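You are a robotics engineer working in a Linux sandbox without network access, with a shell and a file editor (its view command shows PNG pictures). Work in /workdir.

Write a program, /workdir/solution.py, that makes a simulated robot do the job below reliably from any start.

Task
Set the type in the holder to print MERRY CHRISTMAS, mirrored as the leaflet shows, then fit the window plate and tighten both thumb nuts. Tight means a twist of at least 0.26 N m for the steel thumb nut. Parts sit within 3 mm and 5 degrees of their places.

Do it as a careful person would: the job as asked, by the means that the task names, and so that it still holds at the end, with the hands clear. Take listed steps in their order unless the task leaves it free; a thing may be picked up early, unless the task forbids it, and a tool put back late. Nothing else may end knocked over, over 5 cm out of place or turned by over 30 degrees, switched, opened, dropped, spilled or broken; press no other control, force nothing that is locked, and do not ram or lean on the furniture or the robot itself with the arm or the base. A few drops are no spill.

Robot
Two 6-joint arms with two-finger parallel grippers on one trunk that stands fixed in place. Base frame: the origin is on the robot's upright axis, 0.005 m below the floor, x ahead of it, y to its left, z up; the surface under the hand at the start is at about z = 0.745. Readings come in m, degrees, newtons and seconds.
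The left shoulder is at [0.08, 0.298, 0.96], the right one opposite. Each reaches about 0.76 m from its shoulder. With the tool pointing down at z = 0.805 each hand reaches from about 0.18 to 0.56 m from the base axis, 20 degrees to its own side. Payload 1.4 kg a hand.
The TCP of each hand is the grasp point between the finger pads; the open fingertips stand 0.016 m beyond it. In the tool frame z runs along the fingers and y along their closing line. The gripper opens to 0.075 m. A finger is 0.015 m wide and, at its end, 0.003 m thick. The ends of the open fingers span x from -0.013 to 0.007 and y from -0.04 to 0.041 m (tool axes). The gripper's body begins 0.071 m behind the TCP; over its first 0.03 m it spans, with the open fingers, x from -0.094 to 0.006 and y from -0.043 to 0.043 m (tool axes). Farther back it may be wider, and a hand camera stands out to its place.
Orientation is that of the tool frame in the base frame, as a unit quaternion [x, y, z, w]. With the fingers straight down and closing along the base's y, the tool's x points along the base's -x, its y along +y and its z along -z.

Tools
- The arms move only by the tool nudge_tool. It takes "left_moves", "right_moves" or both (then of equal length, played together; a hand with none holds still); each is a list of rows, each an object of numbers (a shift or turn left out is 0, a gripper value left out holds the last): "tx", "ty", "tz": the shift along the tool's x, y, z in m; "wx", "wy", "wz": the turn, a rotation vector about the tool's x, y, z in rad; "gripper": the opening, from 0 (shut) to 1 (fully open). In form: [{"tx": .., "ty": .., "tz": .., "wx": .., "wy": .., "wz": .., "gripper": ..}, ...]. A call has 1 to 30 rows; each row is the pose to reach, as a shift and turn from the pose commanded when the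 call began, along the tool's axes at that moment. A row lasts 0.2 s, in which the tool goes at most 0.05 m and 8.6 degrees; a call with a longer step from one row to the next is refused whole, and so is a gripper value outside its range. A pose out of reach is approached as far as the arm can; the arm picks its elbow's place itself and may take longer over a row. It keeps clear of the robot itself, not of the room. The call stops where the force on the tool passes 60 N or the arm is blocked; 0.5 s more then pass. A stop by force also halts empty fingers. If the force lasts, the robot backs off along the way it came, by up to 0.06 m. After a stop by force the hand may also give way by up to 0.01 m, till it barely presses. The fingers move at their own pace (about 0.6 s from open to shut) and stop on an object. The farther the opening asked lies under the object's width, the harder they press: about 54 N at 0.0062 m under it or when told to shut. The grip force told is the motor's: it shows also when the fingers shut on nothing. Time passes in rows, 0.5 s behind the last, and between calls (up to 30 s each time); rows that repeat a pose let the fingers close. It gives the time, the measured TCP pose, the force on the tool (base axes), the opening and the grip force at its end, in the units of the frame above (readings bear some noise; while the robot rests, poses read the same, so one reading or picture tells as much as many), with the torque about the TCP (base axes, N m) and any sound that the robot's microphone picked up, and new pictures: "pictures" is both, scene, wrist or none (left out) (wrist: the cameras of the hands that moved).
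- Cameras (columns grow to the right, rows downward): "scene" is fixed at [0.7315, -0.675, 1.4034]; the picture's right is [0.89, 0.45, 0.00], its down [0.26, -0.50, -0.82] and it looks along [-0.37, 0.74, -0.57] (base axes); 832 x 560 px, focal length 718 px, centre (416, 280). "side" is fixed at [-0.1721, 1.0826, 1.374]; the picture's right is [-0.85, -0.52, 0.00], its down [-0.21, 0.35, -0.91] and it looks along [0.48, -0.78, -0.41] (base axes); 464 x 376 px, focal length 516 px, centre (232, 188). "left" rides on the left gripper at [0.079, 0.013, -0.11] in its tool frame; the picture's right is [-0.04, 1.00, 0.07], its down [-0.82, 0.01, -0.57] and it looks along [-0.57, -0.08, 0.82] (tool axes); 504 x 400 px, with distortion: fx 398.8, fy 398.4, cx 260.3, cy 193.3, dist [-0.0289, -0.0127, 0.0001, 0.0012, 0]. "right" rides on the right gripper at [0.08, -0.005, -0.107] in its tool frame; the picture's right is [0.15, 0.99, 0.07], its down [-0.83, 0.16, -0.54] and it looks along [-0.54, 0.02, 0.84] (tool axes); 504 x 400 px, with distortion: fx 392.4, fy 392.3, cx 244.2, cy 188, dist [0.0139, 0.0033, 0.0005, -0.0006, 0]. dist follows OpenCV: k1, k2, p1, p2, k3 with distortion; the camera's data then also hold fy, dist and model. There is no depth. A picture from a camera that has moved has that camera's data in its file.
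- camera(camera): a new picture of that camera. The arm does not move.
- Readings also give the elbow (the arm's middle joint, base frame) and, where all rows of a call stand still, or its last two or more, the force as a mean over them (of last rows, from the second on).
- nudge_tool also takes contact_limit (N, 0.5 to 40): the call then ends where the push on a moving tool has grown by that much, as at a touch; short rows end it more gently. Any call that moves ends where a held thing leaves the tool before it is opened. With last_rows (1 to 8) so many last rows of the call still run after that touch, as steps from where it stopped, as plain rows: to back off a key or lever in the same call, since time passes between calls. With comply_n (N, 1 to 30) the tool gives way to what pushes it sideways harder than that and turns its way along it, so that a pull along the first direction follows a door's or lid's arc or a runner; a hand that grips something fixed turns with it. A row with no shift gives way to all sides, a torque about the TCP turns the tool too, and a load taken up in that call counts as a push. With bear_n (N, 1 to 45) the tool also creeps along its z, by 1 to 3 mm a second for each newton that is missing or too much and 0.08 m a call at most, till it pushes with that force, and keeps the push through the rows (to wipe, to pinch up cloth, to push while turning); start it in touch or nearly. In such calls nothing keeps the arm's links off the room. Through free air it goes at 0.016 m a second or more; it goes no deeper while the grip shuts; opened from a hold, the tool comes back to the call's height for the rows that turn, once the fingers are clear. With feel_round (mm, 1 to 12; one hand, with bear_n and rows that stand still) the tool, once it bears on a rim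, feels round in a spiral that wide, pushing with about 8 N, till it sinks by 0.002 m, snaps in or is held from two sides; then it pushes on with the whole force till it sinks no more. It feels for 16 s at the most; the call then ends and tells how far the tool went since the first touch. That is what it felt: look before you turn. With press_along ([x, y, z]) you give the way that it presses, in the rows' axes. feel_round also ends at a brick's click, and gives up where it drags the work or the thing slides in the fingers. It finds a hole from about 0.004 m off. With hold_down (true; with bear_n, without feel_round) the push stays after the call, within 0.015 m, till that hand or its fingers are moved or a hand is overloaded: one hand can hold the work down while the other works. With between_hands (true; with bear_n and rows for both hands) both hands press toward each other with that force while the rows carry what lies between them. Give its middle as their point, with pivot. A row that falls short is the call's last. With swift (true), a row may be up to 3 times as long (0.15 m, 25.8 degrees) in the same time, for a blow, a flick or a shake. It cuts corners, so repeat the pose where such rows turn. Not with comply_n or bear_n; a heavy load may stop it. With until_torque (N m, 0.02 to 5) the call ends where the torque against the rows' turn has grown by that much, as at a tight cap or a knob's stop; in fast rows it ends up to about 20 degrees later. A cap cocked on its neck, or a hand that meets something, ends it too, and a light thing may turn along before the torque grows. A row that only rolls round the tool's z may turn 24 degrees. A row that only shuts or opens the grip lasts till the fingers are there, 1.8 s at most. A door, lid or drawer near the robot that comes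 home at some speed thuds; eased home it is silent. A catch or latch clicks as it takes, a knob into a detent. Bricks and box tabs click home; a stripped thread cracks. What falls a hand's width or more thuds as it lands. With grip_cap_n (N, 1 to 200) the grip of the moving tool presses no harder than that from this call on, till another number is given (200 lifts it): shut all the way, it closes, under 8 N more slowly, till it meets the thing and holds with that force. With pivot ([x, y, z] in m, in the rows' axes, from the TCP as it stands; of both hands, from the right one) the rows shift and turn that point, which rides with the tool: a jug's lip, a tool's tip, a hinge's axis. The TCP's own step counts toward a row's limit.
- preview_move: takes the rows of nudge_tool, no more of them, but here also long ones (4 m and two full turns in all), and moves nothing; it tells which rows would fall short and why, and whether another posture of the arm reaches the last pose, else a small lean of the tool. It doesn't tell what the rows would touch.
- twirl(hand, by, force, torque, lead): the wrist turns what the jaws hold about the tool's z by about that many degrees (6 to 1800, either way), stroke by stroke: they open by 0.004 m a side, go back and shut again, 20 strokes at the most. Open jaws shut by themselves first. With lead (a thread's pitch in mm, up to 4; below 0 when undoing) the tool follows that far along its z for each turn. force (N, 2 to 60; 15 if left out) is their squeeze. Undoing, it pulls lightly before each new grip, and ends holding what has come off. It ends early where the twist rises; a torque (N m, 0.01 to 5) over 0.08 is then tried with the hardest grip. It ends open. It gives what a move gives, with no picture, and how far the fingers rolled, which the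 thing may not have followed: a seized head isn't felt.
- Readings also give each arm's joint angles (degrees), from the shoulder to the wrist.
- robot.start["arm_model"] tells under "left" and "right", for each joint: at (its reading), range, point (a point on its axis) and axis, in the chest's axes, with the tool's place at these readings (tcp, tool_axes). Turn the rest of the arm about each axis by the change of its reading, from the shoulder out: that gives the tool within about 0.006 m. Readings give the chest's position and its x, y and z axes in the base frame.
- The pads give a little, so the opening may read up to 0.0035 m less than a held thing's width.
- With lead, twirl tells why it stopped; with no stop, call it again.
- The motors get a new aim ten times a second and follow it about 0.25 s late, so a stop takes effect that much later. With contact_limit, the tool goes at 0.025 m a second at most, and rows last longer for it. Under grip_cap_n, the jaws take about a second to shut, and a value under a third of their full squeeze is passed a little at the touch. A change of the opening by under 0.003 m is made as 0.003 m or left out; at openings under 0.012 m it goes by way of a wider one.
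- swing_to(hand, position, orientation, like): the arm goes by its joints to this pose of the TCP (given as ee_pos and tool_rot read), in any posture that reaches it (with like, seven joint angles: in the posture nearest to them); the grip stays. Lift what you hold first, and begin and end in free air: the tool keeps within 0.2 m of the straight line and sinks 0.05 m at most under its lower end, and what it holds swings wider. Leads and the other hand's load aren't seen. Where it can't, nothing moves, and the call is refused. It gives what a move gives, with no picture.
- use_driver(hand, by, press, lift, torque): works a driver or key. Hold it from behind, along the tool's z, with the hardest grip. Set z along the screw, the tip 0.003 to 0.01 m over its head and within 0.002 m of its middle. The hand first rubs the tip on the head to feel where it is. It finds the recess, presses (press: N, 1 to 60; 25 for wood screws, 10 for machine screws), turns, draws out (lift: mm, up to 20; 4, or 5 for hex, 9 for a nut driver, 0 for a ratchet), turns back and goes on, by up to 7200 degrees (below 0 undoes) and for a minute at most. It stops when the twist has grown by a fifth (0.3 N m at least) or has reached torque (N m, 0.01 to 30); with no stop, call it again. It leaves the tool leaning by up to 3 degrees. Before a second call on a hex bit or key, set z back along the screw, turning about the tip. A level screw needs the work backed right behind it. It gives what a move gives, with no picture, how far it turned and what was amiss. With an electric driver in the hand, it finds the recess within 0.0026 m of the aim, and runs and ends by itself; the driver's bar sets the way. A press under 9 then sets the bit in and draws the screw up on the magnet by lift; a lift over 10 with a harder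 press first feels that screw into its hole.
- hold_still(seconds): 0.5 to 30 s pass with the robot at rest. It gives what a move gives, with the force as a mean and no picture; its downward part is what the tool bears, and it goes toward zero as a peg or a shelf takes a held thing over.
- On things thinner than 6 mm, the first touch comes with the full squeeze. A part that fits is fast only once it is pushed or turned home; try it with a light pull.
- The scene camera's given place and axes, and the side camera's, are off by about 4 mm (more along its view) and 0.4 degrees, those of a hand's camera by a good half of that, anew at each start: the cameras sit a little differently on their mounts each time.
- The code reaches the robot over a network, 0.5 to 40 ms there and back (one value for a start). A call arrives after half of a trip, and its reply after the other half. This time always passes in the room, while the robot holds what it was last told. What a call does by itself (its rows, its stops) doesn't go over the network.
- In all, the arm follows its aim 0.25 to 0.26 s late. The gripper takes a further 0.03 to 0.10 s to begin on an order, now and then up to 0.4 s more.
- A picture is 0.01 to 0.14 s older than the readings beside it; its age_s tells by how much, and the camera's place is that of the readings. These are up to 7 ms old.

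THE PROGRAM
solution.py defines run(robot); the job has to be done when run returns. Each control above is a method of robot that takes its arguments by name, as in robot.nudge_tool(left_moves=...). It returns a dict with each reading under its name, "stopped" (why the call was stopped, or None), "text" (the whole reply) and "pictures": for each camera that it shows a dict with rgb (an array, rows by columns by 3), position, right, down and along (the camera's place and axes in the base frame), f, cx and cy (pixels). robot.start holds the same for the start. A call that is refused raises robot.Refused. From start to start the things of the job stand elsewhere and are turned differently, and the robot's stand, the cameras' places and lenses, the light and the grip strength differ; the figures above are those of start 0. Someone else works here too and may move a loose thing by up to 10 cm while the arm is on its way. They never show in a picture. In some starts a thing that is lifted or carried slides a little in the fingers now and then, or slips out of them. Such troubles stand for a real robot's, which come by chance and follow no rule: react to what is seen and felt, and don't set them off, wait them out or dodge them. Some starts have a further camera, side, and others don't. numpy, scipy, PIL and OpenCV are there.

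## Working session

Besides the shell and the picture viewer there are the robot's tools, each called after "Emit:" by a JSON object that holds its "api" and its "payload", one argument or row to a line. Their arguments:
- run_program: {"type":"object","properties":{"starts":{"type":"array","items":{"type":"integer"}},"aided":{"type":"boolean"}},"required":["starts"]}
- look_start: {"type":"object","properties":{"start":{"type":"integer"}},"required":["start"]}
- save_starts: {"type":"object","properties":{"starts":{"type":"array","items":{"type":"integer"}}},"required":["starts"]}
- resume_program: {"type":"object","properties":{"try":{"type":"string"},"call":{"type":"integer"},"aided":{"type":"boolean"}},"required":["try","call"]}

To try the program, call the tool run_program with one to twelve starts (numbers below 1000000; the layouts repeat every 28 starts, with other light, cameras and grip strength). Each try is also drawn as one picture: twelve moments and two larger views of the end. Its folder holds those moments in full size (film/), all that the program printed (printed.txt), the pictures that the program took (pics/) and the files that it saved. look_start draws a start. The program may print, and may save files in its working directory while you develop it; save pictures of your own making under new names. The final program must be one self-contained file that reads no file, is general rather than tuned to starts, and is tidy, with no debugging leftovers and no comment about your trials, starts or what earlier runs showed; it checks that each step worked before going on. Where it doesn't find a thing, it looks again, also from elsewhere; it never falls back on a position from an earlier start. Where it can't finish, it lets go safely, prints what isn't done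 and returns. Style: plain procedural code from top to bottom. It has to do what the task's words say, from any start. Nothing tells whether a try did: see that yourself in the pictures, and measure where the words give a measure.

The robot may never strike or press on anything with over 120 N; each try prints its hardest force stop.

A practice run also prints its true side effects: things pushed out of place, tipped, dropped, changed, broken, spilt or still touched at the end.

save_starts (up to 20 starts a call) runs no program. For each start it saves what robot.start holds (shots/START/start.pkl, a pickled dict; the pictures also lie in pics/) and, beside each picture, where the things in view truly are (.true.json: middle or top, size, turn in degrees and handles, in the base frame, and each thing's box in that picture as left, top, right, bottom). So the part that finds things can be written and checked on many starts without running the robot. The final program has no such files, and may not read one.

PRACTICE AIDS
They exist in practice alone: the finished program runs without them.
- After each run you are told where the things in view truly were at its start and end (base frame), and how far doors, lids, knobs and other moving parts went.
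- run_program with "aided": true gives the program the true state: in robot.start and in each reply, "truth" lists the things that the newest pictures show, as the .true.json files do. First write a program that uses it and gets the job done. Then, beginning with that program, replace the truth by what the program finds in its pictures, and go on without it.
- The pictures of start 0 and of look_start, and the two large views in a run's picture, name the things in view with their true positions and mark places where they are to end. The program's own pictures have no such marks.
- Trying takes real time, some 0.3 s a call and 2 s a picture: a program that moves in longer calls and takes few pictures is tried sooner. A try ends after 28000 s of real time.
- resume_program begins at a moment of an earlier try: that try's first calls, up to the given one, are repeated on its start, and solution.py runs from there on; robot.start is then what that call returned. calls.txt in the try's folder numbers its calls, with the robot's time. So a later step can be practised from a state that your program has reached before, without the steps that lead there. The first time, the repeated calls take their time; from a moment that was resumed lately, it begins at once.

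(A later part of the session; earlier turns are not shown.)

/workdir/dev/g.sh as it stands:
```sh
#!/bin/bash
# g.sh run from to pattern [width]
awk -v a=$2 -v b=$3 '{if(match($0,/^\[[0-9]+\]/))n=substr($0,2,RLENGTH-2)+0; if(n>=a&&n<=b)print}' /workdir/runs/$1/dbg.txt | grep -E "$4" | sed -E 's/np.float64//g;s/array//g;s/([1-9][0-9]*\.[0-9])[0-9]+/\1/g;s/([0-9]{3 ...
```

Emit:
{"api": "run_program", "payload": {
  "starts": [2,4,8,11,13,15,18,20,21,23],
  "aided": true
}}

```text
start 2: the program ran to its end; ended at 2680 s after 1364 calls; force stops 0; side effects: none; picture: runs/034_start2/film.png
truly, at the start (base frame, m): wooden type holder middle [0.534, 0.074, 0.774], turned -94.0 degrees; snowflake type block middle [0.378, 0.43, 0.762], turned 29.0 degrees; letter m type block middle [0.332, -0.057, 0.762], turned -74.0 degrees; letter e type block middle [0.712, 0.269, 0.755], turned 3.0 degrees; letter r type block middle [0.581, 0.386, 0.769], turned 2.0 degrees; letter r type block middle [0.623, -0.065, 0.769], turned 177.0 degrees; letter y type block middle [0.345, 0.128, 0.762], turned -128.0 degrees; snowflake type block middle [0.344, 0.253, 0.755], turned -128.0 degrees; letter c type block middle [0.45, 0.046, 0.769], turned -168.0 degrees; letter h type block middle [0.337, -0.192, 0.762], turned 52.0 degrees; letter r type block middle [0.373, 0.03, 0.762], turned 76.0 degrees; letter i type block middle [0.362, -0.126, 0.762], turned -155.0 degrees; letter s type block middle [0.363, 0.222, 0.765], turned 91.0 degrees; letter t type block middle [0.568, -0.258, 0.755], turned -51.0 degrees; letter m type block middle [0.313, 0.309, 0.762], turned -30.0 degrees; letter a type block middle [0.42, 0.125, 0.769], turned 173.0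 degrees
truly, at the end (base frame, m): wooden type holder middle [0.366, 0.0, 0.766], turned -77.0 degrees; snowflake type block middle [0.4, -0.05, 0.775], turned -77.0 degrees; letter m type block middle [0.396, -0.033, 0.775], turned -77.0 degrees; letter e type block middle [0.392, -0.015, 0.775], turned -77.0 degrees; letter r type block middle [0.352, -0.043, 0.775], turned -77.0 degrees; letter r type block middle [0.387, 0.005, 0.775], turned -77.0 degrees; letter y type block middle [0.379, 0.042, 0.775], turned -77.0 degrees; snowflake type block middle [0.375, 0.059, 0.775], turned 103.0 degrees; letter c type block middle [0.36, -0.078, 0.775], turned -77.0 degrees; letter h type block middle [0.356, -0.061, 0.775], turned 103.0 degrees; letter r type block middle [0.383, 0.024, 0.775], turned -77.0 degrees; letter i type block middle [0.348, -0.025, 0.775], turned 103.0 degrees; letter s type block middle [0.344, -0.006, 0.775], turned -77.0 degrees; letter t type block middle [0.34, 0.014, 0.775], turned -78.0 degrees; letter m type block middle [0.336, 0.033, 0.775], turned -77.0 degrees; letter a type block middle [0.331, 0.05, 0.775], turned -77.0 degrees
Done: finding the parts
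Done: setting the type
Done: fitting the plate
Done: tightening the thumb nuts
[[0.6, 0.68], [0.61, 0.63]]
undo left 4:0.56 8:0.52 13:0.55 18:0.50 23:0.45
undo right 4:0.53 9:0.54 14:0.50 19:0.46 25:0.39
real 2926 cpu 68 MB 251

start 4: the program ran to its end; ended at 2724 s after 1438 calls; force stops 0; side effects: none; picture: runs/034_start4/film.png
truly, at the start (base frame, m): wooden type holder middle [0.514, -0.075, 0.758], turned -108.0 degrees; snowflake type block middle [0.306, -0.024, 0.746], turned 153.0 degrees; letter m type block middle [0.565, -0.352, 0.753], turned 157.0 degrees; letter e type block middle [0.588, 0.253, 0.753], turned 151.0 degrees; letter r type block middle [0.356, 0.118, 0.746], turned 154.0 degrees; letter r type block middle [0.322, -0.193, 0.746], turned 81.0 degrees; letter y type block middle [0.282, -0.231, 0.746], turned -74.0 degrees; snowflake type block middle [0.453, 0.037, 0.753], turned 69.0 degrees; letter c type block middle [0.616, 0.264, 0.753], turned -16.0 degrees; letter h type block middle [0.396, -0.142, 0.753], turned 120.0 degrees; letter r type block middle [0.444, -0.035, 0.753], turned 97.0 degrees; letter i type block middle [0.421, -0.088, 0.753], turned 7.0 degrees; letter s type block middle [0.407, -0.27, 0.753], turned 110.0 degrees; letter t type block middle [0.522, 0.256, 0.753], turned 72.0 degrees; letter m type block middle [0.386, -0.039, 0.746], turned 89.0 degrees; letter a type block middle [0.714, 0.136, 0.753], turned -60.0 degrees
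truly, at the end (base frame, m): wooden type holder middle [0.364, 0.003, 0.75], turned -106.0 degrees; snowflake type block middle [0.399, 0.048, 0.759], turned -106.0 degrees; letter m type block middle [0.374, -0.037, 0.759], turned -106.0 degrees; letter e type block middle [0.379, -0.02, 0.759], turned -107.0 degrees; letter r type block middle [0.333, -0.026, 0.759], turned -106.0 degrees; letter r type block middle [0.384, -0.003, 0.759], turned -106.0 degrees; letter y type block middle [0.394, 0.032, 0.759], turned -106.0 degrees; snowflake type block middle [0.369, -0.054, 0.759], turned -106.0 degrees; letter c type block middle [0.324, -0.059, 0.759], turned -106.0 degrees; letter h type block middle [0.328, -0.042, 0.759], turned -106.0 degrees; letter r type block middle [0.389, 0.015, 0.759], turned -106.0 degrees; letter i type block middle [0.338, -0.009, 0.759], turned -106.0 degrees; letter s type block middle [0.363, 0.076, 0.759], turned -106.0 degrees; letter t type block middle [0.348, 0.026, 0.759], turned -106.0 degrees; letter m type block middle [0.353, 0.043, 0.759], turned -106.0 degrees; letter a type block middle [0.358, 0.06, 0.759], turned -106.0 degrees
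Done: finding the parts
Done: setting the type
Done: fitting the plate
Done: tightening the thumb nuts
[[0.59, 0.6], [0.61, 0.55, 0.61]]
undo left 5:0.45 10:0.44 15:0.45 20:0.56 25:0.59
undo right 5:0.43 10:0.44 16:0.41 21:0.49 26:0.52
real 3469 cpu 63 MB 263

start 8: the program ran to its end; ended at 2613 s after 1366 calls; force stops 0; side effects: none; picture: runs/034_start8/film.png
truly, at the start (base frame, m): wooden type holder middle [0.558, -0.045, 0.761], turned -90.0 degrees; snowflake type block middle [0.412, -0.041, 0.749], turned 42.0 degrees; letter m type block middle [0.313, -0.231, 0.749], turned -103.0 degrees; letter e type block middle [0.631, 0.142, 0.757], turned -71.0 degrees; letter r type block middle [0.268, 0.153, 0.749], turned 52.0 degrees; letter r type block middle [0.471, 0.076, 0.757], turned -32.0 degrees; letter y type block middle [0.544, -0.222, 0.757], turned 107.0 degrees; snowflake type block middle [0.446, -0.269, 0.757], turned -160.0 degrees; letter c type block middle [0.685, 0.251, 0.757], turned 16.0 degrees; letter h type block middle [0.509, -0.322, 0.757], turned -154.0 degrees; letter r type block middle [0.543, 0.273, 0.757], turned 18.0 degrees; letter i type block middle [0.434, -0.383, 0.749], turned -158.0 degrees; letter s type block middle [0.4, 0.106, 0.749], turned -135.0 degrees; letter t type block middle [0.388, 0.021, 0.749], turned 10.0 degrees; letter m type block middle [0.294, 0.265, 0.749], turned -130.0 degrees; letter a type block middle [0.575, -0.281, 0.757], turned 75.0 degrees
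truly, at the end (base frame, m): wooden type holder middle [0.359, 0.0, 0.753], turned -95.0 degrees; snowflake type block middle [0.384, 0.048, 0.762], turned 85.0 degrees; letter m type block middle [0.377, -0.034, 0.762], turned -95.0 degrees; letter e type block middle [0.378, -0.018, 0.762], turned -95.0 degrees; letter r type block middle [0.336, -0.031, 0.762], turned -95.0 degrees; letter r type block middle [0.381, 0.015, 0.762], turned -95.0 degrees; letter y type block middle [0.382, 0.031, 0.762], turned -95.0 degrees; snowflake type block middle [0.375, -0.051, 0.762], turned -95.0 degrees; letter c type block middle [0.334, -0.064, 0.762], turned -95.0 degrees; letter h type block middle [0.335, -0.047, 0.762], turned -95.0 degrees; letter r type block middle [0.38, -0.002, 0.762], turned -95.0 degrees; letter i type block middle [0.338, -0.014, 0.762], turned -94.0 degrees; letter s type block middle [0.345, 0.068, 0.762], turned -95.0 degrees; letter t type block middle [0.341, 0.019, 0.762], turned -95.0 degrees; letter m type block middle [0.342, 0.035, 0.762], turned -95.0 degrees; letter a type block middle [0.343, 0.052, 0.762], turned -95.0 degrees
Done: finding the parts
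Done: setting the type
Done: fitting the plate
Done: tightening the thumb nuts
[[0.61, 0.66], [0.58, 0.59, 0.64]]
undo left 4:0.57 8:0.61 13:0.55 17:0.54 22:0.52
undo right 4:0.56 8:0.54 13:0.50 17:0.47 22:0.46
real 3156 cpu 58 MB 282

start 11: the program ran to its end; ended at 2471 s after 1356 calls; force stops 0; side effects: none; picture: runs/034_start11/film.png
truly, at the start (base frame, m): wooden type holder middle [0.506, -0.019, 0.769], turned -76.0 degrees; snowflake type block middle [0.298, -0.05, 0.757], turned 105.0 degrees; letter m type block middle [0.49, 0.167, 0.765], turned -92.0 degrees; letter e type block middle [0.504, 0.283, 0.765], turned 96.0 degrees; letter r type block middle [0.446, 0.145, 0.765], turned -55.0 degrees; letter r type block middle [0.383, -0.304, 0.757], turned -153.0 degrees; letter y type block middle [0.276, -0.104, 0.757], turned -174.0 degrees; snowflake type block middle [0.476, -0.288, 0.765], turned 107.0 degrees; letter c type block middle [0.536, -0.335, 0.765], turned 34.0 degrees; letter h type block middle [0.438, -0.375, 0.757], turned 19.0 degrees; letter r type block middle [0.369, -0.114, 0.757], turned 9.0 degrees; letter i type block middle [0.408, -0.042, 0.765], turned -179.0 degrees; letter s type block middle [0.343, 0.213, 0.757], turned 32.0 degrees; letter t type block middle [0.576, -0.183, 0.765], turned -136.0 degrees; letter m type block middle [0.278, 0.064, 0.757], turned 23.0 degrees; letter a type block middle [0.399, 0.109, 0.765], turned 158.0 degrees
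truly, at the end (base frame, m): wooden type holder middle [0.432, -0.005, 0.769], turned -92.0 degrees; snowflake type block middle [0.451, -0.057, 0.777], turned 88.0 degrees; letter m type block middle [0.451, -0.041, 0.777], turned -92.0 degrees; letter e type block middle [0.452, -0.024, 0.777], turned -92.0 degrees; letter r type block middle [0.453, 0.012, 0.777], turned -92.0 degrees; letter r type block middle [0.452, -0.007, 0.777], turned -90.0 degrees; letter y type block middle [0.453, 0.028, 0.777], turned -92.0 degrees; snowflake type block middle [0.454, 0.045, 0.777], turned -92.0 degrees; letter c type block middle [0.41, -0.073, 0.777], turned -92.0 degrees; letter h type block middle [0.41, -0.057, 0.777], turned 88.0 degrees; letter r type block middle [0.411, -0.04, 0.777], turned -92.0 degrees; letter i type block middle [0.411, -0.024, 0.777], turned 89.0 degrees; letter s type block middle [0.414, 0.063, 0.777], turned -92.0 degrees; letter t type block middle [0.412, 0.013, 0.777], turned -92.0 degrees; letter m type block middle [0.413, 0.03, 0.777], turned -92.0 degrees; letter a type block middle [0.413, 0.047, 0.777], turned -92.0 degrees
Done: finding the parts
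Done: setting the type
Done: fitting the plate
Done: tightening the thumb nuts
[[0.61, 0.59], [0.59, 0.67]]
undo left 4:0.54 8:0.52 13:0.50 18:0.45 23:0.40
undo right 4:0.52 9:0.45 13:0.44 19:0.43 24:0.37
real 3114 cpu 61 MB 255

start 13: the program ran to its end; ended at 2587 s after 1362 calls; force stops 0; side effects: none; picture: runs/034_start13/film.png
truly, at the start (base frame, m): wooden type holder middle [0.51, 0.087, 0.771], turned -80.0 degrees; snowflake type block middle [0.46, 0.291, 0.766], turned 51.0 degrees; letter m type block middle [0.362, -0.037, 0.758], turned -103.0 degrees; letter e type block middle [0.476, -0.19, 0.766], turned 60.0 degrees; letter r type block middle [0.357, 0.412, 0.758], turned -41.0 degrees; letter r type block middle [0.411, -0.159, 0.761], turned -53.0 degrees; letter y type block middle [0.368, 0.283, 0.766], turned 8.0 degrees; snowflake type block middle [0.309, 0.127, 0.758], turned 178.0 degrees; letter c type block middle [0.495, -0.242, 0.766], turned -5.0 degrees; letter h type block middle [0.493, -0.121, 0.766], turned -171.0 degrees; letter r type block middle [0.427, 0.119, 0.766], turned 56.0 degrees; letter i type block middle [0.44, 0.023, 0.766], turned -148.0 degrees; letter s type block middle [0.447, -0.056, 0.766], turned 143.0 degrees; letter t type block middle [0.68, -0.086, 0.766], turned 106.0 degrees; letter m type block middle [0.427, 0.428, 0.758], turned 6.0 degrees; letter a type block middle [0.547, 0.371, 0.766], turned -49.0 degrees
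truly, at the end (base frame, m): wooden type holder middle [0.339, 0.002, 0.763], turned -83.0 degrees; snowflake type block middle [0.354, 0.059, 0.772], turned -83.0 degrees; letter m type block middle [0.313, 0.036, 0.772], turned -82.0 degrees; letter e type block middle [0.364, -0.016, 0.772], turned -83.0 degrees; letter r type block middle [0.361, 0.005, 0.772], turned -82.0 degrees; letter r type block middle [0.322, -0.039, 0.772], turned -83.0 degrees; letter y type block middle [0.357, 0.041, 0.772], turned -83.0 degrees; snowflake type block middle [0.368, -0.051, 0.772], turned 97.0 degrees; letter c type block middle [0.327, -0.075, 0.772], turned -83.0 degrees; letter h type block middle [0.324, -0.057, 0.772], turned -83.0 degrees; letter r type block middle [0.359, 0.023, 0.772], turned -83.0 degrees; letter i type block middle [0.32, -0.022, 0.772], turned -83.0 degrees; letter s type block middle [0.308, 0.071, 0.772], turned -83.0 degrees; letter t type block middle [0.315, 0.016, 0.772], turned -83.0 degrees; letter m type block middle [0.366, -0.033, 0.772], turned -83.0 degrees; letter a type block middle [0.311, 0.054, 0.772], turned -83.0 degrees
Done: finding the parts
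Done: setting the type
Done: fitting the plate
Done: tightening the thumb nuts
[[0.62, 0.71], [0.65, 0.68]]
undo left 3:0.56 7:0.54 12:0.51 16:0.45 21:0.43
undo right 3:0.55 7:0.56 12:0.51 16:0.47 21:0.41
real 3013 cpu 65 MB 251

start 15: the program ran to its end; ended at 3183 s after 1706 calls; force stops 0; side effects: none; picture: runs/034_start15/film.png
truly, at the start (base frame, m): wooden type holder middle [0.464, 0.126, 0.77], turned -70.0 degrees; snowflake type block middle [0.351, 0.092, 0.759], turned -73.0 degrees; letter m type block middle [0.348, -0.186, 0.759], turned -117.0 degrees; letter e type block middle [0.653, 0.337, 0.756], turned 89.0 degrees; letter r type block middle [0.396, 0.114, 0.766], turned -95.0 degrees; letter r type block middle [0.449, 0.364, 0.766], turned 116.0 degrees; letter y type block middle [0.472, -0.055, 0.766], turned 138.0 degrees; snowflake type block middle [0.547, -0.025, 0.766], turned -178.0 degrees; letter c type block middle [0.516, -0.203, 0.766], turned 2.0 degrees; letter h type block middle [0.322, -0.145, 0.759], turned -152.0 degrees; letter r type block middle [0.357, 0.055, 0.759], turned -107.0 degrees; letter i type block middle [0.459, -0.251, 0.759], turned -140.0 degrees; letter s type block middle [0.332, 0.153, 0.759], turned 72.0 degrees; letter t type block middle [0.383, 0.43, 0.766], turned -76.0 degrees; letter m type block middle [0.208, 0.24, 0.759], turned -169.0 degrees; letter a type block middle [0.628, -0.109, 0.766], turned 173.0 degrees
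truly, at the end (base frame, m): wooden type holder middle [0.426, -0.006, 0.77], turned -87.0 degrees; snowflake type block middle [0.443, 0.043, 0.778], turned 93.0 degrees; letter m type block middle [0.447, -0.039, 0.778], turned -87.0 degrees; letter e type block middle [0.447, -0.023, 0.778], turned -86.0 degrees; letter r type block middle [0.445, 0.011, 0.778], turned -86.0 degrees; letter r type block middle [0.446, -0.006, 0.778], turned -86.0 degrees; letter y type block middle [0.444, 0.027, 0.778], turned -87.0 degrees; snowflake type block middle [0.448, -0.055, 0.778], turned 93.0 degrees; letter c type block middle [0.409, -0.073, 0.778], turned 93.0 degrees; letter h type block middle [0.409, -0.057, 0.778], turned -87.0 degrees; letter r type block middle [0.408, -0.041, 0.778], turned -87.0 degrees; letter i type block middle [0.407, -0.025, 0.778], turned -85.0 degrees; letter s type block middle [0.403, 0.058, 0.778], turned -87.0 degrees; letter t type block middle [0.405, 0.01, 0.778], turned -86.0 degrees; letter m type block middle [0.404, 0.026, 0.778], turned -87.0 degrees; letter a type block middle [0.403, 0.042, 0.778], turned -87.0 degrees
Done: finding the parts
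Done: setting the type
Done: fitting the plate
Done: tightening the thumb nuts
[[0.49, 0.55, 0.48, 0.48], [0.46, 0.42, 0.51, 0.43, 0.48, 0.51, 0.44, 0.46, 0.46, 0.47, 0.48, 0.49]]
undo left 6:0.34 11:0.49 17:0.33 22:0.46 29:0.36
undo right 5:0.35 12:0.28 18:0.30 24:0.38 30:0.33
real 4610 cpu 82 MB 344

start 18: the program ran to its end; ended at 2818 s after 1532 calls; force stops 0; side effects: none; picture: runs/034_start18/film.png
truly, at the start (base frame, m): wooden type holder middle [0.587, -0.007, 0.757], turned -86.0 degrees; snowflake type block middle [0.426, 0.058, 0.745], turned -176.0 degrees; letter m type block middle [0.491, -0.215, 0.745], turned -153.0 degrees; letter e type block middle [0.516, -0.112, 0.753], turned 101.0 degrees; letter r type block middle [0.402, -0.076, 0.745], turned -113.0 degrees; letter r type block middle [0.495, 0.067, 0.753], turned -28.0 degrees; letter y type block middle [0.35, -0.271, 0.745], turned 70.0 degrees; snowflake type block middle [0.416, 0.208, 0.739], turned -19.0 degrees; letter c type block middle [0.574, 0.196, 0.753], turned -86.0 degrees; letter h type block middle [0.449, -0.34, 0.745], turned -128.0 degrees; letter r type block middle [0.463, 0.172, 0.753], turned -2.0 degrees; letter i type block middle [0.521, -0.277, 0.753], turned 48.0 degrees; letter s type block middle [0.345, 0.156, 0.745], turned -50.0 degrees; letter t type block middle [0.734, 0.172, 0.753], turned -122.0 degrees; letter m type block middle [0.732, -0.296, 0.753], turned -89.0 degrees; letter a type block middle [0.745, -0.219, 0.753], turned 157.0 degrees
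truly, at the end (base frame, m): wooden type holder middle [0.389, -0.009, 0.749], turned -86.0 degrees; snowflake type block middle [0.414, -0.059, 0.758], turned 94.0 degrees; letter m type block middle [0.413, -0.043, 0.758], turned -86.0 degrees; letter e type block middle [0.411, -0.026, 0.758], turned -86.0 degrees; letter r type block middle [0.41, -0.009, 0.758], turned -86.0 degrees; letter r type block middle [0.371, -0.046, 0.758], turned -86.0 degrees; letter y type block middle [0.407, 0.025, 0.758], turned -86.0 degrees; snowflake type block middle [0.406, 0.042, 0.758], turned -86.0 degrees; letter c type block middle [0.374, -0.079, 0.758], turned -86.0 degrees; letter h type block middle [0.373, -0.063, 0.758], turned -86.0 degrees; letter r type block middle [0.409, 0.008, 0.758], turned -86.0 degrees; letter i type block middle [0.37, -0.029, 0.758], turned 94.0 degrees; letter s type block middle [0.369, -0.013, 0.758], turned -86.0 degrees; letter t type block middle [0.368, 0.005, 0.758], turned -85.0 degrees; letter m type block middle [0.366, 0.023, 0.758], turned -86.0 degrees; letter a type block middle [0.365, 0.04, 0.758], turned -86.0 degrees
Done: finding the parts
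Done: setting the type
Done: fitting the plate
Done: tightening the thumb nuts
[[0.5, 0.42, 0.51, 0.54, 0.56, 0.57], [0.47, 0.63, 0.49]]
undo left 5:0.42 11:0.42 16:0.56 21:0.47 27:0.37
undo right 5:0.47 10:0.41 16:0.36 21:0.49 26:0.54
real 3330 cpu 69 MB 273

start 20: the program ran to its end; ended at 2917 s after 1478 calls; force stops 0; side effects: none; picture: runs/034_start20/film.png
truly, at the start (base frame, m): wooden type holder middle [0.566, -0.152, 0.77], turned -98.0 degrees; snowflake type block middle [0.417, 0.015, 0.752], turned -14.0 degrees; letter m type block middle [0.392, -0.256, 0.754], turned -112.0 degrees; letter e type block middle [0.672, 0.092, 0.766], turned -110.0 degrees; letter r type block middle [0.36, 0.149, 0.758], turned 80.0 degrees; letter r type block middle [0.399, -0.491, 0.758], turned -139.0 degrees; letter y type block middle [0.535, -0.338, 0.766], turned -153.0 degrees; snowflake type block middle [0.44, 0.152, 0.758], turned -95.0 degrees; letter c type block middle [0.462, -0.095, 0.766], turned 103.0 degrees; letter h type block middle [0.479, -0.389, 0.766], turned 5.0 degrees; letter r type block middle [0.534, 0.163, 0.766], turned 158.0 degrees; letter i type block middle [0.349, -0.143, 0.758], turned 148.0 degrees; letter s type block middle [0.394, -0.038, 0.758], turned 163.0 degrees; letter t type block middle [0.392, -0.203, 0.758], turned 23.0 degrees; letter m type block middle [0.657, -0.426, 0.766], turned -169.0 degrees; letter a type block middle [0.745, 0.128, 0.766], turned 34.0 degrees
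truly, at the end (base frame, m): wooden type holder middle [0.378, -0.002, 0.762], turned -94.0 degrees; snowflake type block middle [0.402, 0.047, 0.77], turned -94.0 degrees; letter m type block middle [0.361, 0.033, 0.77], turned -94.0 degrees; letter e type block middle [0.397, -0.02, 0.77], turned -94.0 degrees; letter r type block middle [0.356, -0.034, 0.77], turned -94.0 degrees; letter r type block middle [0.4, 0.014, 0.77], turned -94.0 degrees; letter y type block middle [0.401, 0.03, 0.77], turned -94.0 degrees; snowflake type block middle [0.395, -0.053, 0.77], turned -93.0 degrees; letter c type block middle [0.354, -0.067, 0.77], turned -94.0 degrees; letter h type block middle [0.355, -0.05, 0.77], turned 86.0 degrees; letter r type block middle [0.398, -0.002, 0.77], turned -94.0 degrees; letter i type block middle [0.357, -0.018, 0.77], turned -94.0 degrees; letter s type block middle [0.363, 0.066, 0.77], turned -94.0 degrees; letter t type block middle [0.36, 0.017, 0.77], turned -94.0 degrees; letter m type block middle [0.396, -0.036, 0.77], turned -94.0 degrees; letter a type block middle [0.362, 0.05, 0.77], turned -94.0 degrees
Done: finding the parts
Done: setting the type
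Done: fitting the plate
Done: tightening the thumb nuts
[[0.61, 0.64], [0.56, 0.64, 0.68]]
undo left 4:0.61 8:0.54 12:0.54 16:0.50 21:0.51
undo right 4:0.52 8:0.48 13:0.45 18:0.44 23:0.42
real 3103 cpu 70 MB 297

start 21: the program ran to its end; ended at 3391 s after 1846 calls; force stops 0; side effects: none; picture: runs/034_start21/film.png
truly, at the start (base frame, m): wooden type holder middle [0.542, -0.008, 0.76], turned -76.0 degrees; snowflake type block middle [0.332, 0.225, 0.748], turned -140.0 degrees; letter m type block middle [0.48, -0.168, 0.756], turned 128.0 degrees; letter e type block middle [0.474, 0.202, 0.756], turned -173.0 degrees; letter r type block middle [0.334, -0.004, 0.748], turned -157.0 degrees; letter r type block middle [0.465, -0.23, 0.742], turned 40.0 degrees; letter y type block middle [0.735, -0.225, 0.756], turned 34.0 degrees; snowflake type block middle [0.374, -0.052, 0.748], turned -3.0 degrees; letter c type block middle [0.555, 0.244, 0.756], turned -153.0 degrees; letter h type block middle [0.538, -0.402, 0.745], turned -169.0 degrees; letter r type block middle [0.389, 0.022, 0.745], turned -67.0 degrees; letter i type block middle [0.35, -0.099, 0.748], turned 101.0 degrees; letter s type block middle [0.281, 0.081, 0.748], turned 159.0 degrees; letter t type block middle [0.42, -0.119, 0.745], turned 113.0 degrees; letter m type block middle [0.55, 0.154, 0.756], turned -163.0 degrees; letter a type block middle [0.55, -0.33, 0.756], turned 73.0 degrees
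truly, at the end (base frame, m): wooden type holder middle [0.367, 0.003, 0.752], turned -79.0 degrees; snowflake type block middle [0.398, -0.044, 0.761], turned 101.0 degrees; letter m type block middle [0.395, -0.028, 0.761], turned -79.0 degrees; letter e type block middle [0.391, -0.011, 0.761], turned -79.0 degrees; letter r type block middle [0.388, 0.007, 0.761], turned -79.0 degrees; letter r type block middle [0.354, -0.036, 0.761], turned -79.0 degrees; letter y type block middle [0.381, 0.041, 0.761], turned -79.0 degrees; snowflake type block middle [0.378, 0.058, 0.761], turned 101.0 degrees; letter c type block middle [0.36, -0.069, 0.761], turned -79.0 degrees; letter h type block middle [0.357, -0.053, 0.761], turned 101.0 degrees; letter r type block middle [0.384, 0.025, 0.761], turned -79.0 degrees; letter i type block middle [0.351, -0.019, 0.761], turned -79.0 degrees; letter s type block middle [0.335, 0.064, 0.761], turned -79.0 degrees; letter t type block middle [0.344, 0.015, 0.761], turned -79.0 degrees; letter m type block middle [0.341, 0.031, 0.761], turned -79.0 degrees; letter a type block middle [0.338, 0.048, 0.761], turned -79.0 degrees
Done: finding the parts
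Done: setting the type
Done: fitting the plate
Done: tightening the thumb nuts
[[0.45, 0.45, 0.39, 0.43, 0.5, 0.53, 0.47], [0.43, 0.42, 0.49, 0.46, 0.49, 0.43, 0.56, 0.52, 0.5]]
undo left 6:0.34 12:0.29 18:0.37 24:0.38 30:0.35
undo right 5:0.39 11:0.38 18:0.36 23:0.45 29:0.42
real 4476 cpu 82 MB 263

start 23: the program ran to its end; ended at 2785 s after 1439 calls; force stops 0; side effects: none; picture: runs/034_start23/film.png
truly, at the start (base frame, m): wooden type holder middle [0.524, 0.083, 0.764], turned -93.0 degrees; snowflake type block middle [0.582, -0.147, 0.759], turned -156.0 degrees; letter m type block middle [0.547, 0.238, 0.759], turned 171.0 degrees; letter e type block middle [0.416, 0.157, 0.759], turned 134.0 degrees; letter r type block middle [0.368, 0.22, 0.752], turned 180.0 degrees; letter r type block middle [0.313, 0.02, 0.752], turned -127.0 degrees; letter y type block middle [0.417, -0.257, 0.752], turned -121.0 degrees; snowflake type block middle [0.461, 0.427, 0.752], turned 177.0 degrees; letter c type block middle [0.512, -0.243, 0.759], turned 90.0 degrees; letter h type block middle [0.36, 0.117, 0.749], turned 72.0 degrees; letter r type block middle [0.303, 0.068, 0.752], turned 150.0 degrees; letter i type block middle [0.403, -0.133, 0.752], turned -29.0 degrees; letter s type block middle [0.257, 0.195, 0.752], turned 1.0 degrees; letter t type block middle [0.364, 0.041, 0.749], turned 110.0 degrees; letter m type block middle [0.436, 0.025, 0.759], turned 1.0 degrees; letter a type block middle [0.624, 0.35, 0.759], turned -114.0 degrees
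truly, at the end (base frame, m): wooden type holder middle [0.346, -0.003, 0.756], turned -90.0 degrees; snowflake type block middle [0.367, 0.049, 0.765], turned -90.0 degrees; letter m type block middle [0.326, 0.032, 0.765], turned -90.0 degrees; letter e type block middle [0.367, -0.021, 0.765], turned -90.0 degrees; letter r type block middle [0.325, -0.038, 0.765], turned -90.0 degrees; letter r type block middle [0.367, 0.015, 0.765], turned -90.0 degrees; letter y type block middle [0.367, 0.032, 0.765], turned -90.0 degrees; snowflake type block middle [0.367, -0.055, 0.765], turned 90.0 degrees; letter c type block middle [0.325, -0.072, 0.765], turned -90.0 degrees; letter h type block middle [0.325, -0.055, 0.765], turned 90.0 degrees; letter r type block middle [0.366, -0.003, 0.765], turned -91.0 degrees; letter i type block middle [0.325, -0.021, 0.765], turned 90.0 degrees; letter s type block middle [0.326, -0.003, 0.765], turned -90.0 degrees; letter t type block middle [0.326, 0.016, 0.765], turned -90.0 degrees; letter m type block middle [0.367, -0.038, 0.765], turned -90.0 degrees; letter a type block middle [0.326, 0.049, 0.765], turned -90.0 degrees
Done: finding the parts
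Done: setting the type
Done: fitting the plate
Done: tightening the thumb nuts
[[0.62, 0.7], [0.61, 0.65]]
undo left 4:0.55 8:0.57 13:0.51 18:0.53 24:0.47
undo right 6:0.28 12:0.21 18:0.24 25:0.22 32:0.22
real 3256 cpu 70 MB 277
```

```bash
cd /workdir; bash dev/g.sh 034_start15 0 99999 "inspected|FOUND|TAKE|RAKE|DOUBT|UNSEAT|again|SHIFT|FIND" 130 | head -90
```

```text
[121] inspected [548 -20. 760] ('block', '*', (0.63), ([543, -26.9, 760]), (0.17))
[130] inspected [448 364 760] ('block', 'R', (0.78), ([445, 366 , 761]), (0.35))
[136] inspected [632 336 760] ('block', None, (0.56), ([649, 339, 750]), (98.5))
[142] inspected [540 360 760] ('nut', None, (0.84), ([544, 361, 754]), (0.06))
[149] inspected [516 -100 760] ('nut', None, (0.84), ([516, -101, 754]), (0.04))
[158] inspected [592 480 760] None
[158] FIND ALL AGAIN
[232] inspected [352 96. 760] ('block', '*', (0.63), ([348, 94.3, 752]), (0.35))
[238] inspected [632 344 760] ('block', None, (0.56), ([649, 338 , 750]), (98.4))
[245] inspected [516 -100 760] ('nut', None, (0.83), ([516, -101, 754]), (0.04))
[254] inspected [544 364 760] ('nut', None, (0.85), ([543, 361, 754]), (0.04))
[260] inspected [308 432 760] None
[267] inspected [344 76. 760] None
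[275] inspected [792 -128 760] None
[281] inspected [716 -120 760] None
[289] inspected [592 480 760] None
[297] inspected [680 -200 760] None
[304] inspected [208 260 760] ('block', 'M', (0.71), ([204, 241, 753]), (0.26))
[312] inspected [420 -240 760] None
[312] FOUND RMYACSTR*RSHI*?M 2 0.68
[312] TAKE block R [357 53.5 752] right 0.14 to [380 -300 740] lean 10
[326] TAKE block Y [467 -56.5 761] right 0.22 to [360 -420 740] lean 0.19
[340] TAKE block * [544 -25.4 759] left 0.52 to [320 -60. 740] lean 35
[356] TAKE block R [394 113 760] left 0.19 to [320 500 740] lean 0.05
[369] TAKE block * [348 94.3 752] right 0.35 to [440 -380 740] lean 5
[426] TAKE block * [321 -64.1 754] left 0.05 to [449 -43.3 760] lean 19.6
[453] TAKE block * [440 -381 751] right 0.17 to [431 53.2 760] lean 19.9
[477] TAKE block Y [360 -420 752] right 0.15 to [430 36.4 759] lean 19.2
[500] TAKE block R [320 501 752] left 0.06 to [430 21.2 760] lean 19
[527] TAKE block M [343 -185 753] right 0.27 to [441 -27.1 761] lean 19.9
[553] TAKE block S [331 152 753] left 0.98 to [380 61.0 760] lean 19.9
[578] TAKE block C [510 -204 761] right 2.1 to [407 -69.2 761] lean 15.1
[604] TAKE block H [318 -143 753] right 0.49 to [403 -52.6 760] lean 20.2
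[629] TAKE block R [379 -299 753] right 0.18 to [399 -36.1 759] lean 19
[654] TAKE block I [453 -251 752] right 0.21 to [396 -20.4 759] lean 19.9
[680] TAKE block A [623 -109 761] right 0.46 to [360 -420 740] lean 35
[693] TAKE block A [361 -421 754] right 0.13 to [383 43.4 760] lean 19.6
[716] TAKE block M [204 241 753] left 0.93 to [320 180 740] lean 35
[731] TAKE block M [318 178 752] right 0.16 to [385 27.9 760] lean 18
[757] TAKE block T [381 431 761] left 0.49 to [388 11.8 760] lean 19.9
[782] TAKE block S [359 369 761] left 0.25 to [320 180 740] lean 0.21
[795] TAKE block S [321 178 752] right 0.18 to [392 -5.5 761] lean 19.1
[822] TAKE block None [649 338 750] left 0.64 to [280 152 752] lean 30
[836] TAKE block None [279 141 750] right 1.3 to [340 -240 742] lean 45
[851] again
[857] inspected [339 -239 760] ('block', 'E', (0.68), ([338 , -239, 753]), (0.35))
[857] TAKE block E [338 -239 753] right 0.18 to [433 -11.7 760] lean 19.7
[882] SHIFT (0, 2) 0.74 2.1
[897] SHIFT (0, 2) 0.57 2.1
[912] SHIFT (0, 2) 0.51 2.1
[926] SHIFT (0, 2) 0.44 2.1
[938] SHIFT (0, 2) 0.33 2.1
[952] TAKE block R [446 366 761] left 1.3 to [432 1.1 761] lean 20
[977] TAKE plate None [601 135 757] left 0.68 to [510 270 748] lean 16.2
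[994] TAKE plate None [507 268 748] left 0.08 to [413 -2.7 790] lean 0.32
[1022] TAKE nut None [543 361 754] left 0.24 to [391 103 781] lean 8.5e-07
[1050] TAKE nut None [516 -101 754] right 0.25 to [435 -107 783] lean 0
```

```bash
cd /workdir && cat src/g_recognise.py
```

```text
# ---------------------------------------------------------------- recognising things

def shows(view, place, size=0.014):
    return sample(view["free"], project(view, place + CORNERS * size)).min() > 0.99


def best_views(views, place, count):
    def quality(view):
        line = view["pose"][:3, 3] - place
        return line[2] / norm(line) ** 2.5 * (1 if shows(view, place) else 0.3)
    return sorted((view for view in views if shows(view, place, 0.004)), key=quality)[::-1][:count]


def evened(rows):
    rows = rows - rows.mean(-1, keepdims=True)
    return rows / (norm(rows, axis=-1, keepdims=True) + 1e-6)


DISC = np.hypot(*np.mgrid[-8:9, -8:9]) < 8.6


@functools.cache
def face_patterns():
    """Every type face at every turn of 6 degrees, one pixel to the unit, rows along x."""
    names, patterns = list(itertools.product(FACES, np.arange(0, 360, 6) * DEG)), []
    soft = {sign: cv2.GaussianBlur(np.float32(ink(sign)), (0, 0), 8) for sign in FACES}
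    for sign, yaw in names:
        patterns.append(-sample(soft[sign], apply(spin(2, -yaw), level_grid((-8, -8), (9, 9), 0, 1.0)[DISC])[:, :2] * 10 + 100))
    return names, evened(np.array(patterns))


def read_face(view, frame, reach):
    """The type face that fits best near the origin of a frame, in its xy plane: likeness, sign and block pose."""
    unit, (names, patterns) = world["unit"], face_patterns()
    size = round(reach / unit) + 8
    grid = level_grid((-size, -size), (size + 1, size + 1), 0, 1.0) * unit
    windows = sliding_window_view(sample(view["rgb"], project(view, apply(frame, grid)))[..., 0], DISC.shape)[..., DISC]
    contrast = np.minimum(windows.std(-1) / (0.13 * windows.mean(-1) + 1), 1)
    likeness = (evened(windows) * contrast[..., None]).reshape(-1, DISC.sum()) @ patterns.T
    where, which = np.unravel_index(likeness.argmax(), likeness.shape)
    (x, y, _), (sign, yaw) = grid[8:-8, 8:-8].reshape(-1, 3)[where], names[which]
    return likeness.max(), sign, frame @ shift(x, y, -FACE_HEIGHT * unit) @ spin(2, yaw)


def proof(view, block):
    """How clearly (up to 1) the view shows a type face where the block's should be; below 0 if it is not that face."""
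    likeness, sign, pose = read_face(view, block["pose"] @ shift(0, 0, FACE_HEIGHT * world["unit"]), 0.002)
    right = sign == block["sign"] and (sign in "HIS*" or pose[:3, 0] @ block["pose"][:3, 0] > 0.9)
    return likeness if right else -likeness


def right_way_round(views, block):
    """An S looks nearly the same when turned round; a finer look at its face tells which way it stands."""
    points = apply(block["pose"], level_grid((-13, -14), (13, 14), FACE_HEIGHT, 0.2) * world["unit"])
    faces = [np.float32(sample(view["rgb"], project(view, points))[..., 0]) for view in views]
    pattern = -cv2.GaussianBlur(np.float32(ink("S")), (0, 0), 7).T[34:167:2, 20:181:2]
    likeness = [sum(cv2.matchTemplate(face, way, cv2.TM_CCOEFF_NORMED).max() ** 4 for face in faces)
                for way in (pattern, cv2.flip(pattern, -1))]
    return dict(block, pose=block["pose"] @ spin(2, np.pi * np.argmax(likeness)))


def search_outline(views, shape, poses, reach, step=MM):
    """Try each pose at all level shifts within reach. Gives (merit, best shifted pose) for each, the best first."""
    centre, reach, rim = apply(poses[0], shape["middle"]), round(reach / step), round((shape["radius"] + 0.024) / step)
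    grid = centre + level_grid([-reach - rim] * 2, [reach + rim + 1] * 2, 0, 1.0) * step
    angles = np.arange(12) * 15 * DEG
    totals, counts = np.zeros((len(poses), 2 * reach + 1, 2 * reach + 1)), np.full(len(poses), 15)
    for view in views:
        eye, pixels = view["pose"][:3, 3], project(view, grid)
        maps = edge_merit(view, pixels, np.c_[np.cos(angles), np.sin(angles)][:, None, None], False)
        windows = sliding_window_view(maps, totals.shape[1:], axis=(1, 2))
        for k, pose in enumerate(poses):
            points, _, normals = edge_pixels(view, in_sight(view, shape, pose), pose)
            level = eye + (points - eye) * ((centre[2] - eye[2]) / (points[:, 2:] - eye[2]))
            row, column = np.clip(np.round((level - centre)[:, :2] / step).astype(int) + rim, 0, 2 * rim).T
            direction = np.round(np.arctan2(normals[:, 1], normals[:, 0]) / angles[1]).astype(int) % 12
            totals[k] += cv2.dilate(windows[direction, row, column].sum(0), np.ones((3, 3)))
            counts[k] += len(points)
    shifts = square_shifts(reach * step, step)
    found = [(total.max() / count, shift(*shifts[cv2.blur(total, (3, 3)).argmax()]) @ pose)
             for total, count, pose in zip(totals, counts, poses)]
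    return sorted(found, key=lambda one: -one[0])


def refine(views, thing, tilt=0.003, covers=()):
    """Fit a thing that rests on the table in several views, which may disagree by a few millimetres."""
    shape, pose, shifts = thing["shape"], thing["pose"], square_shifts(0.003, 0.00075)
    for reaches in ((3, 2), (2, 1.5)):
        own = np.array([shifts[merits([view], shape, pose, shifts, covers).argmax()] for view in views])
        pose, shifts = shift(*own.mean(0)) @ pose, square_shifts(0.0006, 0.0003)
        views = [dict(view, pose=shift(*own.mean(0) - move) @ view["pose"]) for view, move in zip(views, own)]
        pose = fit(views, shape, pose, (0.005, 0.005, 0.0002 + tilt / 100, tilt, tilt, 0.1), reaches, covers)[0]
    return dict(thing, pose=pose, merit=merit(views, shape, pose, covers))


def is_over_holder(place):
    return np.all(np.abs(apply(inv(world["holder"]["pose"]), place)[:2]) < np.array([132, 44]) * world["unit"])


def slopes_at(place):
    """The ways a thing may rest at a place, as turn and floor height: level or, at an edge, leaning."""
    def leaning(toward, angles, floor):
        return [(pose_of(np.zeros(3), turn(np.cross(UP, toward) * angle * DEG)), floor) for angle in angles]

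    ways, holder = [(np.eye(4), floor_at(place))], world["holder"]["pose"]
    if abs(off_mat(place)) < 0.028 or leaflet_room(place) < 0.04:
        outward = (off_mat(place + MM * np.eye(3)) - off_mat(place)) / MM
        ways = [(np.eye(4), MAT_TOP)] + leaning(outward, (0, 22, 42), TABLE_TOP)
    if is_over_holder(place):
        ways += [(np.eye(4), holder[2, 3])] + leaning(holder[:3, 1], (0, 16, -16), holder[2, 3] - POCKET_DEPTH * world["unit"])
    return ways


def oddness(thing):
    """How unlikely a thing's pose is, for leaning, for being sunk in the mat or for hanging beside it."""
    lean, beyond = 1 - np.abs(thing["pose"][2, :3]).max(), off_mat(middle_of(thing))
    on_mat = apply(thing["pose"], thing["shape"]["corners"])[:, 2].min() > MAT_TOP - 0.004
    return 0.25 * lean + 12 * np.clip(beyond if on_mat else 0.009 * (lean < 0.02) - beyond, 0, 0.008)


def standing_block(views, place, reach):
    """The standing or leaning block that is best borne out near a place (or None), and whether it is beyond doubt."""
    guesses = []
    for slope, floor in slopes_at(place):
        top = floor + world["unit"] * (FACE_HEIGHT if slope[2, 2] == 1 else 31)
        readings = [read_face(view, shift(place[0], place[1], top) @ slope, reach) for view in views]
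        for sign in {sign for likeness, sign, _ in readings if likeness > 0.74}:
            likeness, _, pose = max((reading for reading in readings if reading[1] == sign), key=lambda one: one[0])
            for yaw in np.arange(3 if sign == "*" else 1) * 60 * DEG:
                block = refine(views, thing_of("block", pose @ spin(2, yaw), sign), 0.003 if slope[2, 2] == 1 else 0.1)
                guesses.append((block["merit"] + likeness + 0.1 * (sign == "*") - oddness(block) / 2, block))
    score, block = max((guess for guess in guesses if is_new(views, guess[1])), key=lambda one: one[0], default=(0, None))
    block = right_way_round(views, block) if block and block["sign"] == "S" else block
    dbg("   standing", score, block and (block["sign"], round(block["merit"], 2)))
    return block if score > 1.2 else None, score > 1.44


def best_resting(views, kind, lies, place, reach):
    """The thing of a kind that is best borne out near a place, lying in one of the given ways."""
    shape = thing_of(kind, None)["shape"]
    slopes = [(slope, floor) for slope, floor in slopes_at(place) if kind == "block" or slope[2, 2] > 0.9]
    poses = [resting(shape, slope @ lie, place, floor) for slope, floor in slopes for lie in lies]
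    guesses = [refine(views, thing_of(kind, pose), 0.1 if len(slopes) > 1 else 0.003)
               for _, pose in search_outline(views, shape, poses, reach)[:2 + len(slopes)]]
    return max(guesses, key=lambda thing: thing["merit"] - oddness(thing))


def failures_near(place):
    return sum(norm(failed[:2, 3] - place[:2]) < 0.04 for failed in world["failed"])


def identify(views, place, reach):
    """The block or nut that close views show near a place, or None. Where grips have failed, it has to show better."""
    least = 0.4 + 0.03 * min(failures_near(place), 4)
    nut = best_resting(views, "nut", [np.eye(4)], place, reach)
    dbg("   nut", nut["merit"])
    if not open_slots():
        return nut if nut["merit"] > least + 0.05 and is_new(views, nut) else None
    block, sure = standing_block(views, place, reach)
    if sure:
        return block
    if nut["merit"] > 0.65 and is_new(views, nut):
        return nut
    yaws = spin(2, np.arange(0, 360, 12) * DEG)
    guesses = [best_resting(views, "block", lies, place, reach)
               for lies in (yaws[:15], yaws @ spin(1, 90 * DEG), yaws @ spin(0, 98 * DEG))]
    dbg("   lying", np.array([guess["merit"] for guess in guesses]))
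    guesses.append(dict(nut, merit=nut["merit"] - 0.1))
    if block:
        guesses[0] = dict(block, merit=max(block["merit"], guesses[0]["merit"]) + 0.03)
    return max((one for one in guesses if one["merit"] > least and is_new(views, one)),
               key=lambda one: one["merit"], default=None)


def overhead(views, grid, picture_of, share):
    """For each grid point, the value that this share of the views that show it stay under."""
    layers = []
    for view in views:
        lines, pixels = view["pose"][:3, 3] - grid, project(view, grid)
        good = (sample(view["free"], pixels) > 0.99) & (norm(lines, axis=-1) < 1.9 * lines[..., 2])
        layers.append(np.where(good, sample(picture_of(view), pixels), np.inf))
    layers = np.sort(layers, axis=0)
    rank = (share * (np.isfinite(layers).sum(0) - 1)).astype(int)
    return np.nan_to_num(np.take_along_axis(layers, rank[None], 0)[0], posinf=np.nan)


def largest_oblong(mask, grid):
    """Pose (x along the long side, toward the robot's right) and half size of the largest patch of a mask."""
    outlines = cv2.findContours(cv2.morphologyEx(np.uint8(mask), cv2.MORPH_OPEN, np.ones((3, 3))),
                                cv2.RETR_EXTERNAL, cv2.CHAIN_APPROX_NONE)[0]
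    if not outlines:
        raise Unfinished("the mat was not found")
    column, row = max(outlines, key=cv2.contourArea)[:, 0].T
    (x, y), size, angle = cv2.minAreaRect(np.float32(grid[row, column, :2] / MM))
    yaw = wrap((angle + 90 * (size[0] > size[1])) * DEG, np.pi) - np.pi / 2
    return shift(x * MM, y * MM, grid[0, 0, 2]) @ spin(2, yaw), np.sort(size)[::-1] * MM / 2 + 0.002


def mat_coloured(views, grid):
    tint = overhead(views, grid, lambda view: redness(view["rgb"]), 0.5)
    green, other = np.nanpercentile(tint, (10, 70))
    return tint < 0.6 * green + 0.4 * other


def find_mat(views):
    """The mat and, in its frame, the ends and the foot of the white leaflet behind it."""
    grid = level_grid((0.2, -0.65), (0.9, 0.65), MAT_TOP, 0.003)
    world["mat"], world["mat size"] = largest_oblong(mat_coloured(views, grid), grid)
    strip = level_grid((-0.4, 0.016), (0.4, 0.07), TABLE_TOP - MAT_TOP, 0.002) + [0, world["mat size"][1], 0]
    blue = np.nan_to_num(overhead(views, apply(world["mat"], strip), lambda view: view["rgb"][..., 2], 0.5))
    steps = cv2.blur(blue[:, 3:] - blue[:, :-3], (1, 5))
    foot = steps.sum(0).argmax()
    white = np.median(blue[:, foot:].max(1)[steps[:, foot] > 0.5 * steps[:, foot].max()])
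    along = strip[cv2.medianBlur(blue[:, foot:].max(1), 5)[:, 0] > 0.8 * white, 0, 0]
    left, right = (along.min(), along.max()) if len(along) > 150 else (-0.4, 0.4)
    world["leaflet"] = (left, right, strip[0, foot, 1])


def find_plate(views):
    """The dark plate, lying on its battens or anywhere else."""
    unit, grid = world["unit"], level_grid((0.15, -0.55), (0.85, 0.55), MAT_TOP + 0.01, 0.004)
    light = overhead(views, grid, lambda view: view["rgb"].max(2) / np.median(view["rgb"][:150].max(2)), 0.5)
    dark = np.float32((light < 0.6) & ~mat_coloured(views, grid) & in_work_area(grid))
    patch, shape, spots = level_grid((-0.16, -0.16), (0.161, 0.161), 0, 0.004), plate_shape(unit), []
    for yaw in np.arange(0, 180, 4) * DEG:
        x, y, _ = np.abs(apply(spin(2, -yaw), patch)).transpose(2, 0, 1) / unit
        inside, ring = (x < 98) & (y < 40) | (x < 134) & (y < 17), (x < 160) & (y < 65)
        score = cv2.filter2D(dark, -1, inside / inside.sum() - ring / ring.sum()) * (grid[..., 0] > 0.25)
        spots.append((score.max(), shift(*grid.reshape(-1, 3)[score.argmax()]) @ spin(2, yaw)))
    guess = max(spots, key=lambda spot: spot[0])[1]
    views = sorted(views, key=lambda view: -len(in_sight(view, shape, guess)) / norm((view["pose"] - guess)[:3, 3]) ** 2)[:6]
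    spread = (0.01, 0.01, 0.008, 0.05, 0.05, 0.1)
    poses = [fit(views, shape, above(guess, up) @ spin(2, yaw), spread, (14, 10, 6, 4, 3, 2))[0]
             for yaw in (0, np.pi) for up in (-0.014, 0, 0.02, 0.033)]
    plates = [dict(thing_of("plate", pose), merit=merit(views, shape, pose)) for pose in poses]
    return max(plates, key=lambda plate: plate["merit"])


def in_work_area(points):
    along, across, _ = np.moveaxis(apply(inv(world["mat"]), points), -1, 0)
    half_length, half_depth = world["mat size"]
    left, right, foot = world["leaflet"]
    return (np.abs(along) < half_length + 0.17) & (across > -half_depth - 0.22) & (points[..., 0] > 0.16) \
        & (across < np.where((along > left - 0.02) & (along < right + 0.02), foot - 0.02, half_depth + 0.1))


def clutter(view):
    """Where a picture has edges of several directions close together; the mat's fine lines do not count."""
    red = cv2.morphologyEx(np.float32(view["rgb"][..., 0]), cv2.MORPH_OPEN, np.ones((4, 4)))
    red = np.log(cv2.GaussianBlur(red, (0, 0), 1) + 40)
    du, dv = cv2.Sobel(red, -1, 1, 0) / 8, cv2.Sobel(red, -1, 0, 1) / 8
    size = np.hypot(du, dv) + 1e-6
    weight = np.clip(size / 0.01 - 0.7, 0, 2) * view["free"] / size ** 2
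    uu, uv, vv = (cv2.GaussianBlur(a * b * weight, (0, 0), 7) for a, b in ((du, du), (du, dv), (dv, dv)))
    return (uu + vv) / 2 - np.hypot((uu - vv) / 2, uv)


def box_distances(points, thing):
    """How far points are from a thing (below 0: inside it)."""
    local, nearest = apply(inv(thing["pose"]), points), np.inf
    for low, high in thing["shape"]["boxes"]:
        beyond = np.maximum(low - local, local - high)
        nearest = np.minimum(nearest, norm(np.maximum(beyond, 0), axis=-1) + np.minimum(beyond.max(-1), 0))
    return nearest


def is_new(views, thing):
    """Whether a thing is neither inside nor mostly behind a known one, nor a part of the white leaflet."""
    middle = middle_of(thing)
    hidden = sum(shows(view, middle, 0) and not shows(past_things(view), middle, 0) for view in views)
    if any(box_distances(middle, other) < 0.006 for other in world["things"]) or hidden > 1 and not is_over_holder(middle):
        return False
    if thing["kind"] == "nut":
        return leaflet_room(middle) > 0.004 and thing["pose"][2, 2] > 0.85
    colours = [sample(view["rgb"], project(view, middle + CORNERS * 0.004)) for view in views]
    white = sum(np.mean(rgb[:, 2] > 0.79 * rgb[:, 0]) for rgb in colours) > len(views) / 2
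    return leaflet_room(middle) > (0.035 if white else 0.002)


def past_things(view):
    """The view without the parts in which known things are."""
    free = view["free"].copy()
    for thing in world["things"]:
        if apply(inv(view["pose"]), middle_of(thing))[2] > 0.05:
            blot(free, project(view, apply(thing["pose"], thing["shape"]["corners"])))
    return dict(view, free=free)


def unexplained_places(views, low, high):
    """Places between two corners where something small lies that is not among the known things, the likeliest first."""
    grid = level_grid(low, high, MAT_TOP + 0.012, 0.004)
    busy = np.nan_to_num(overhead([past_things(view) for view in views], grid, clutter, 0.3)) * in_work_area(grid)
    busy = cv2.GaussianBlur(busy, (0, 0), 1.5)
    peaks = (busy > 0.07) & (busy == cv2.dilate(busy, np.ones((9, 9))))
    dbg("  busy", np.sort(busy[peaks])[::-1])
    return grid[peaks][np.argsort(-busy[peaks])]
```

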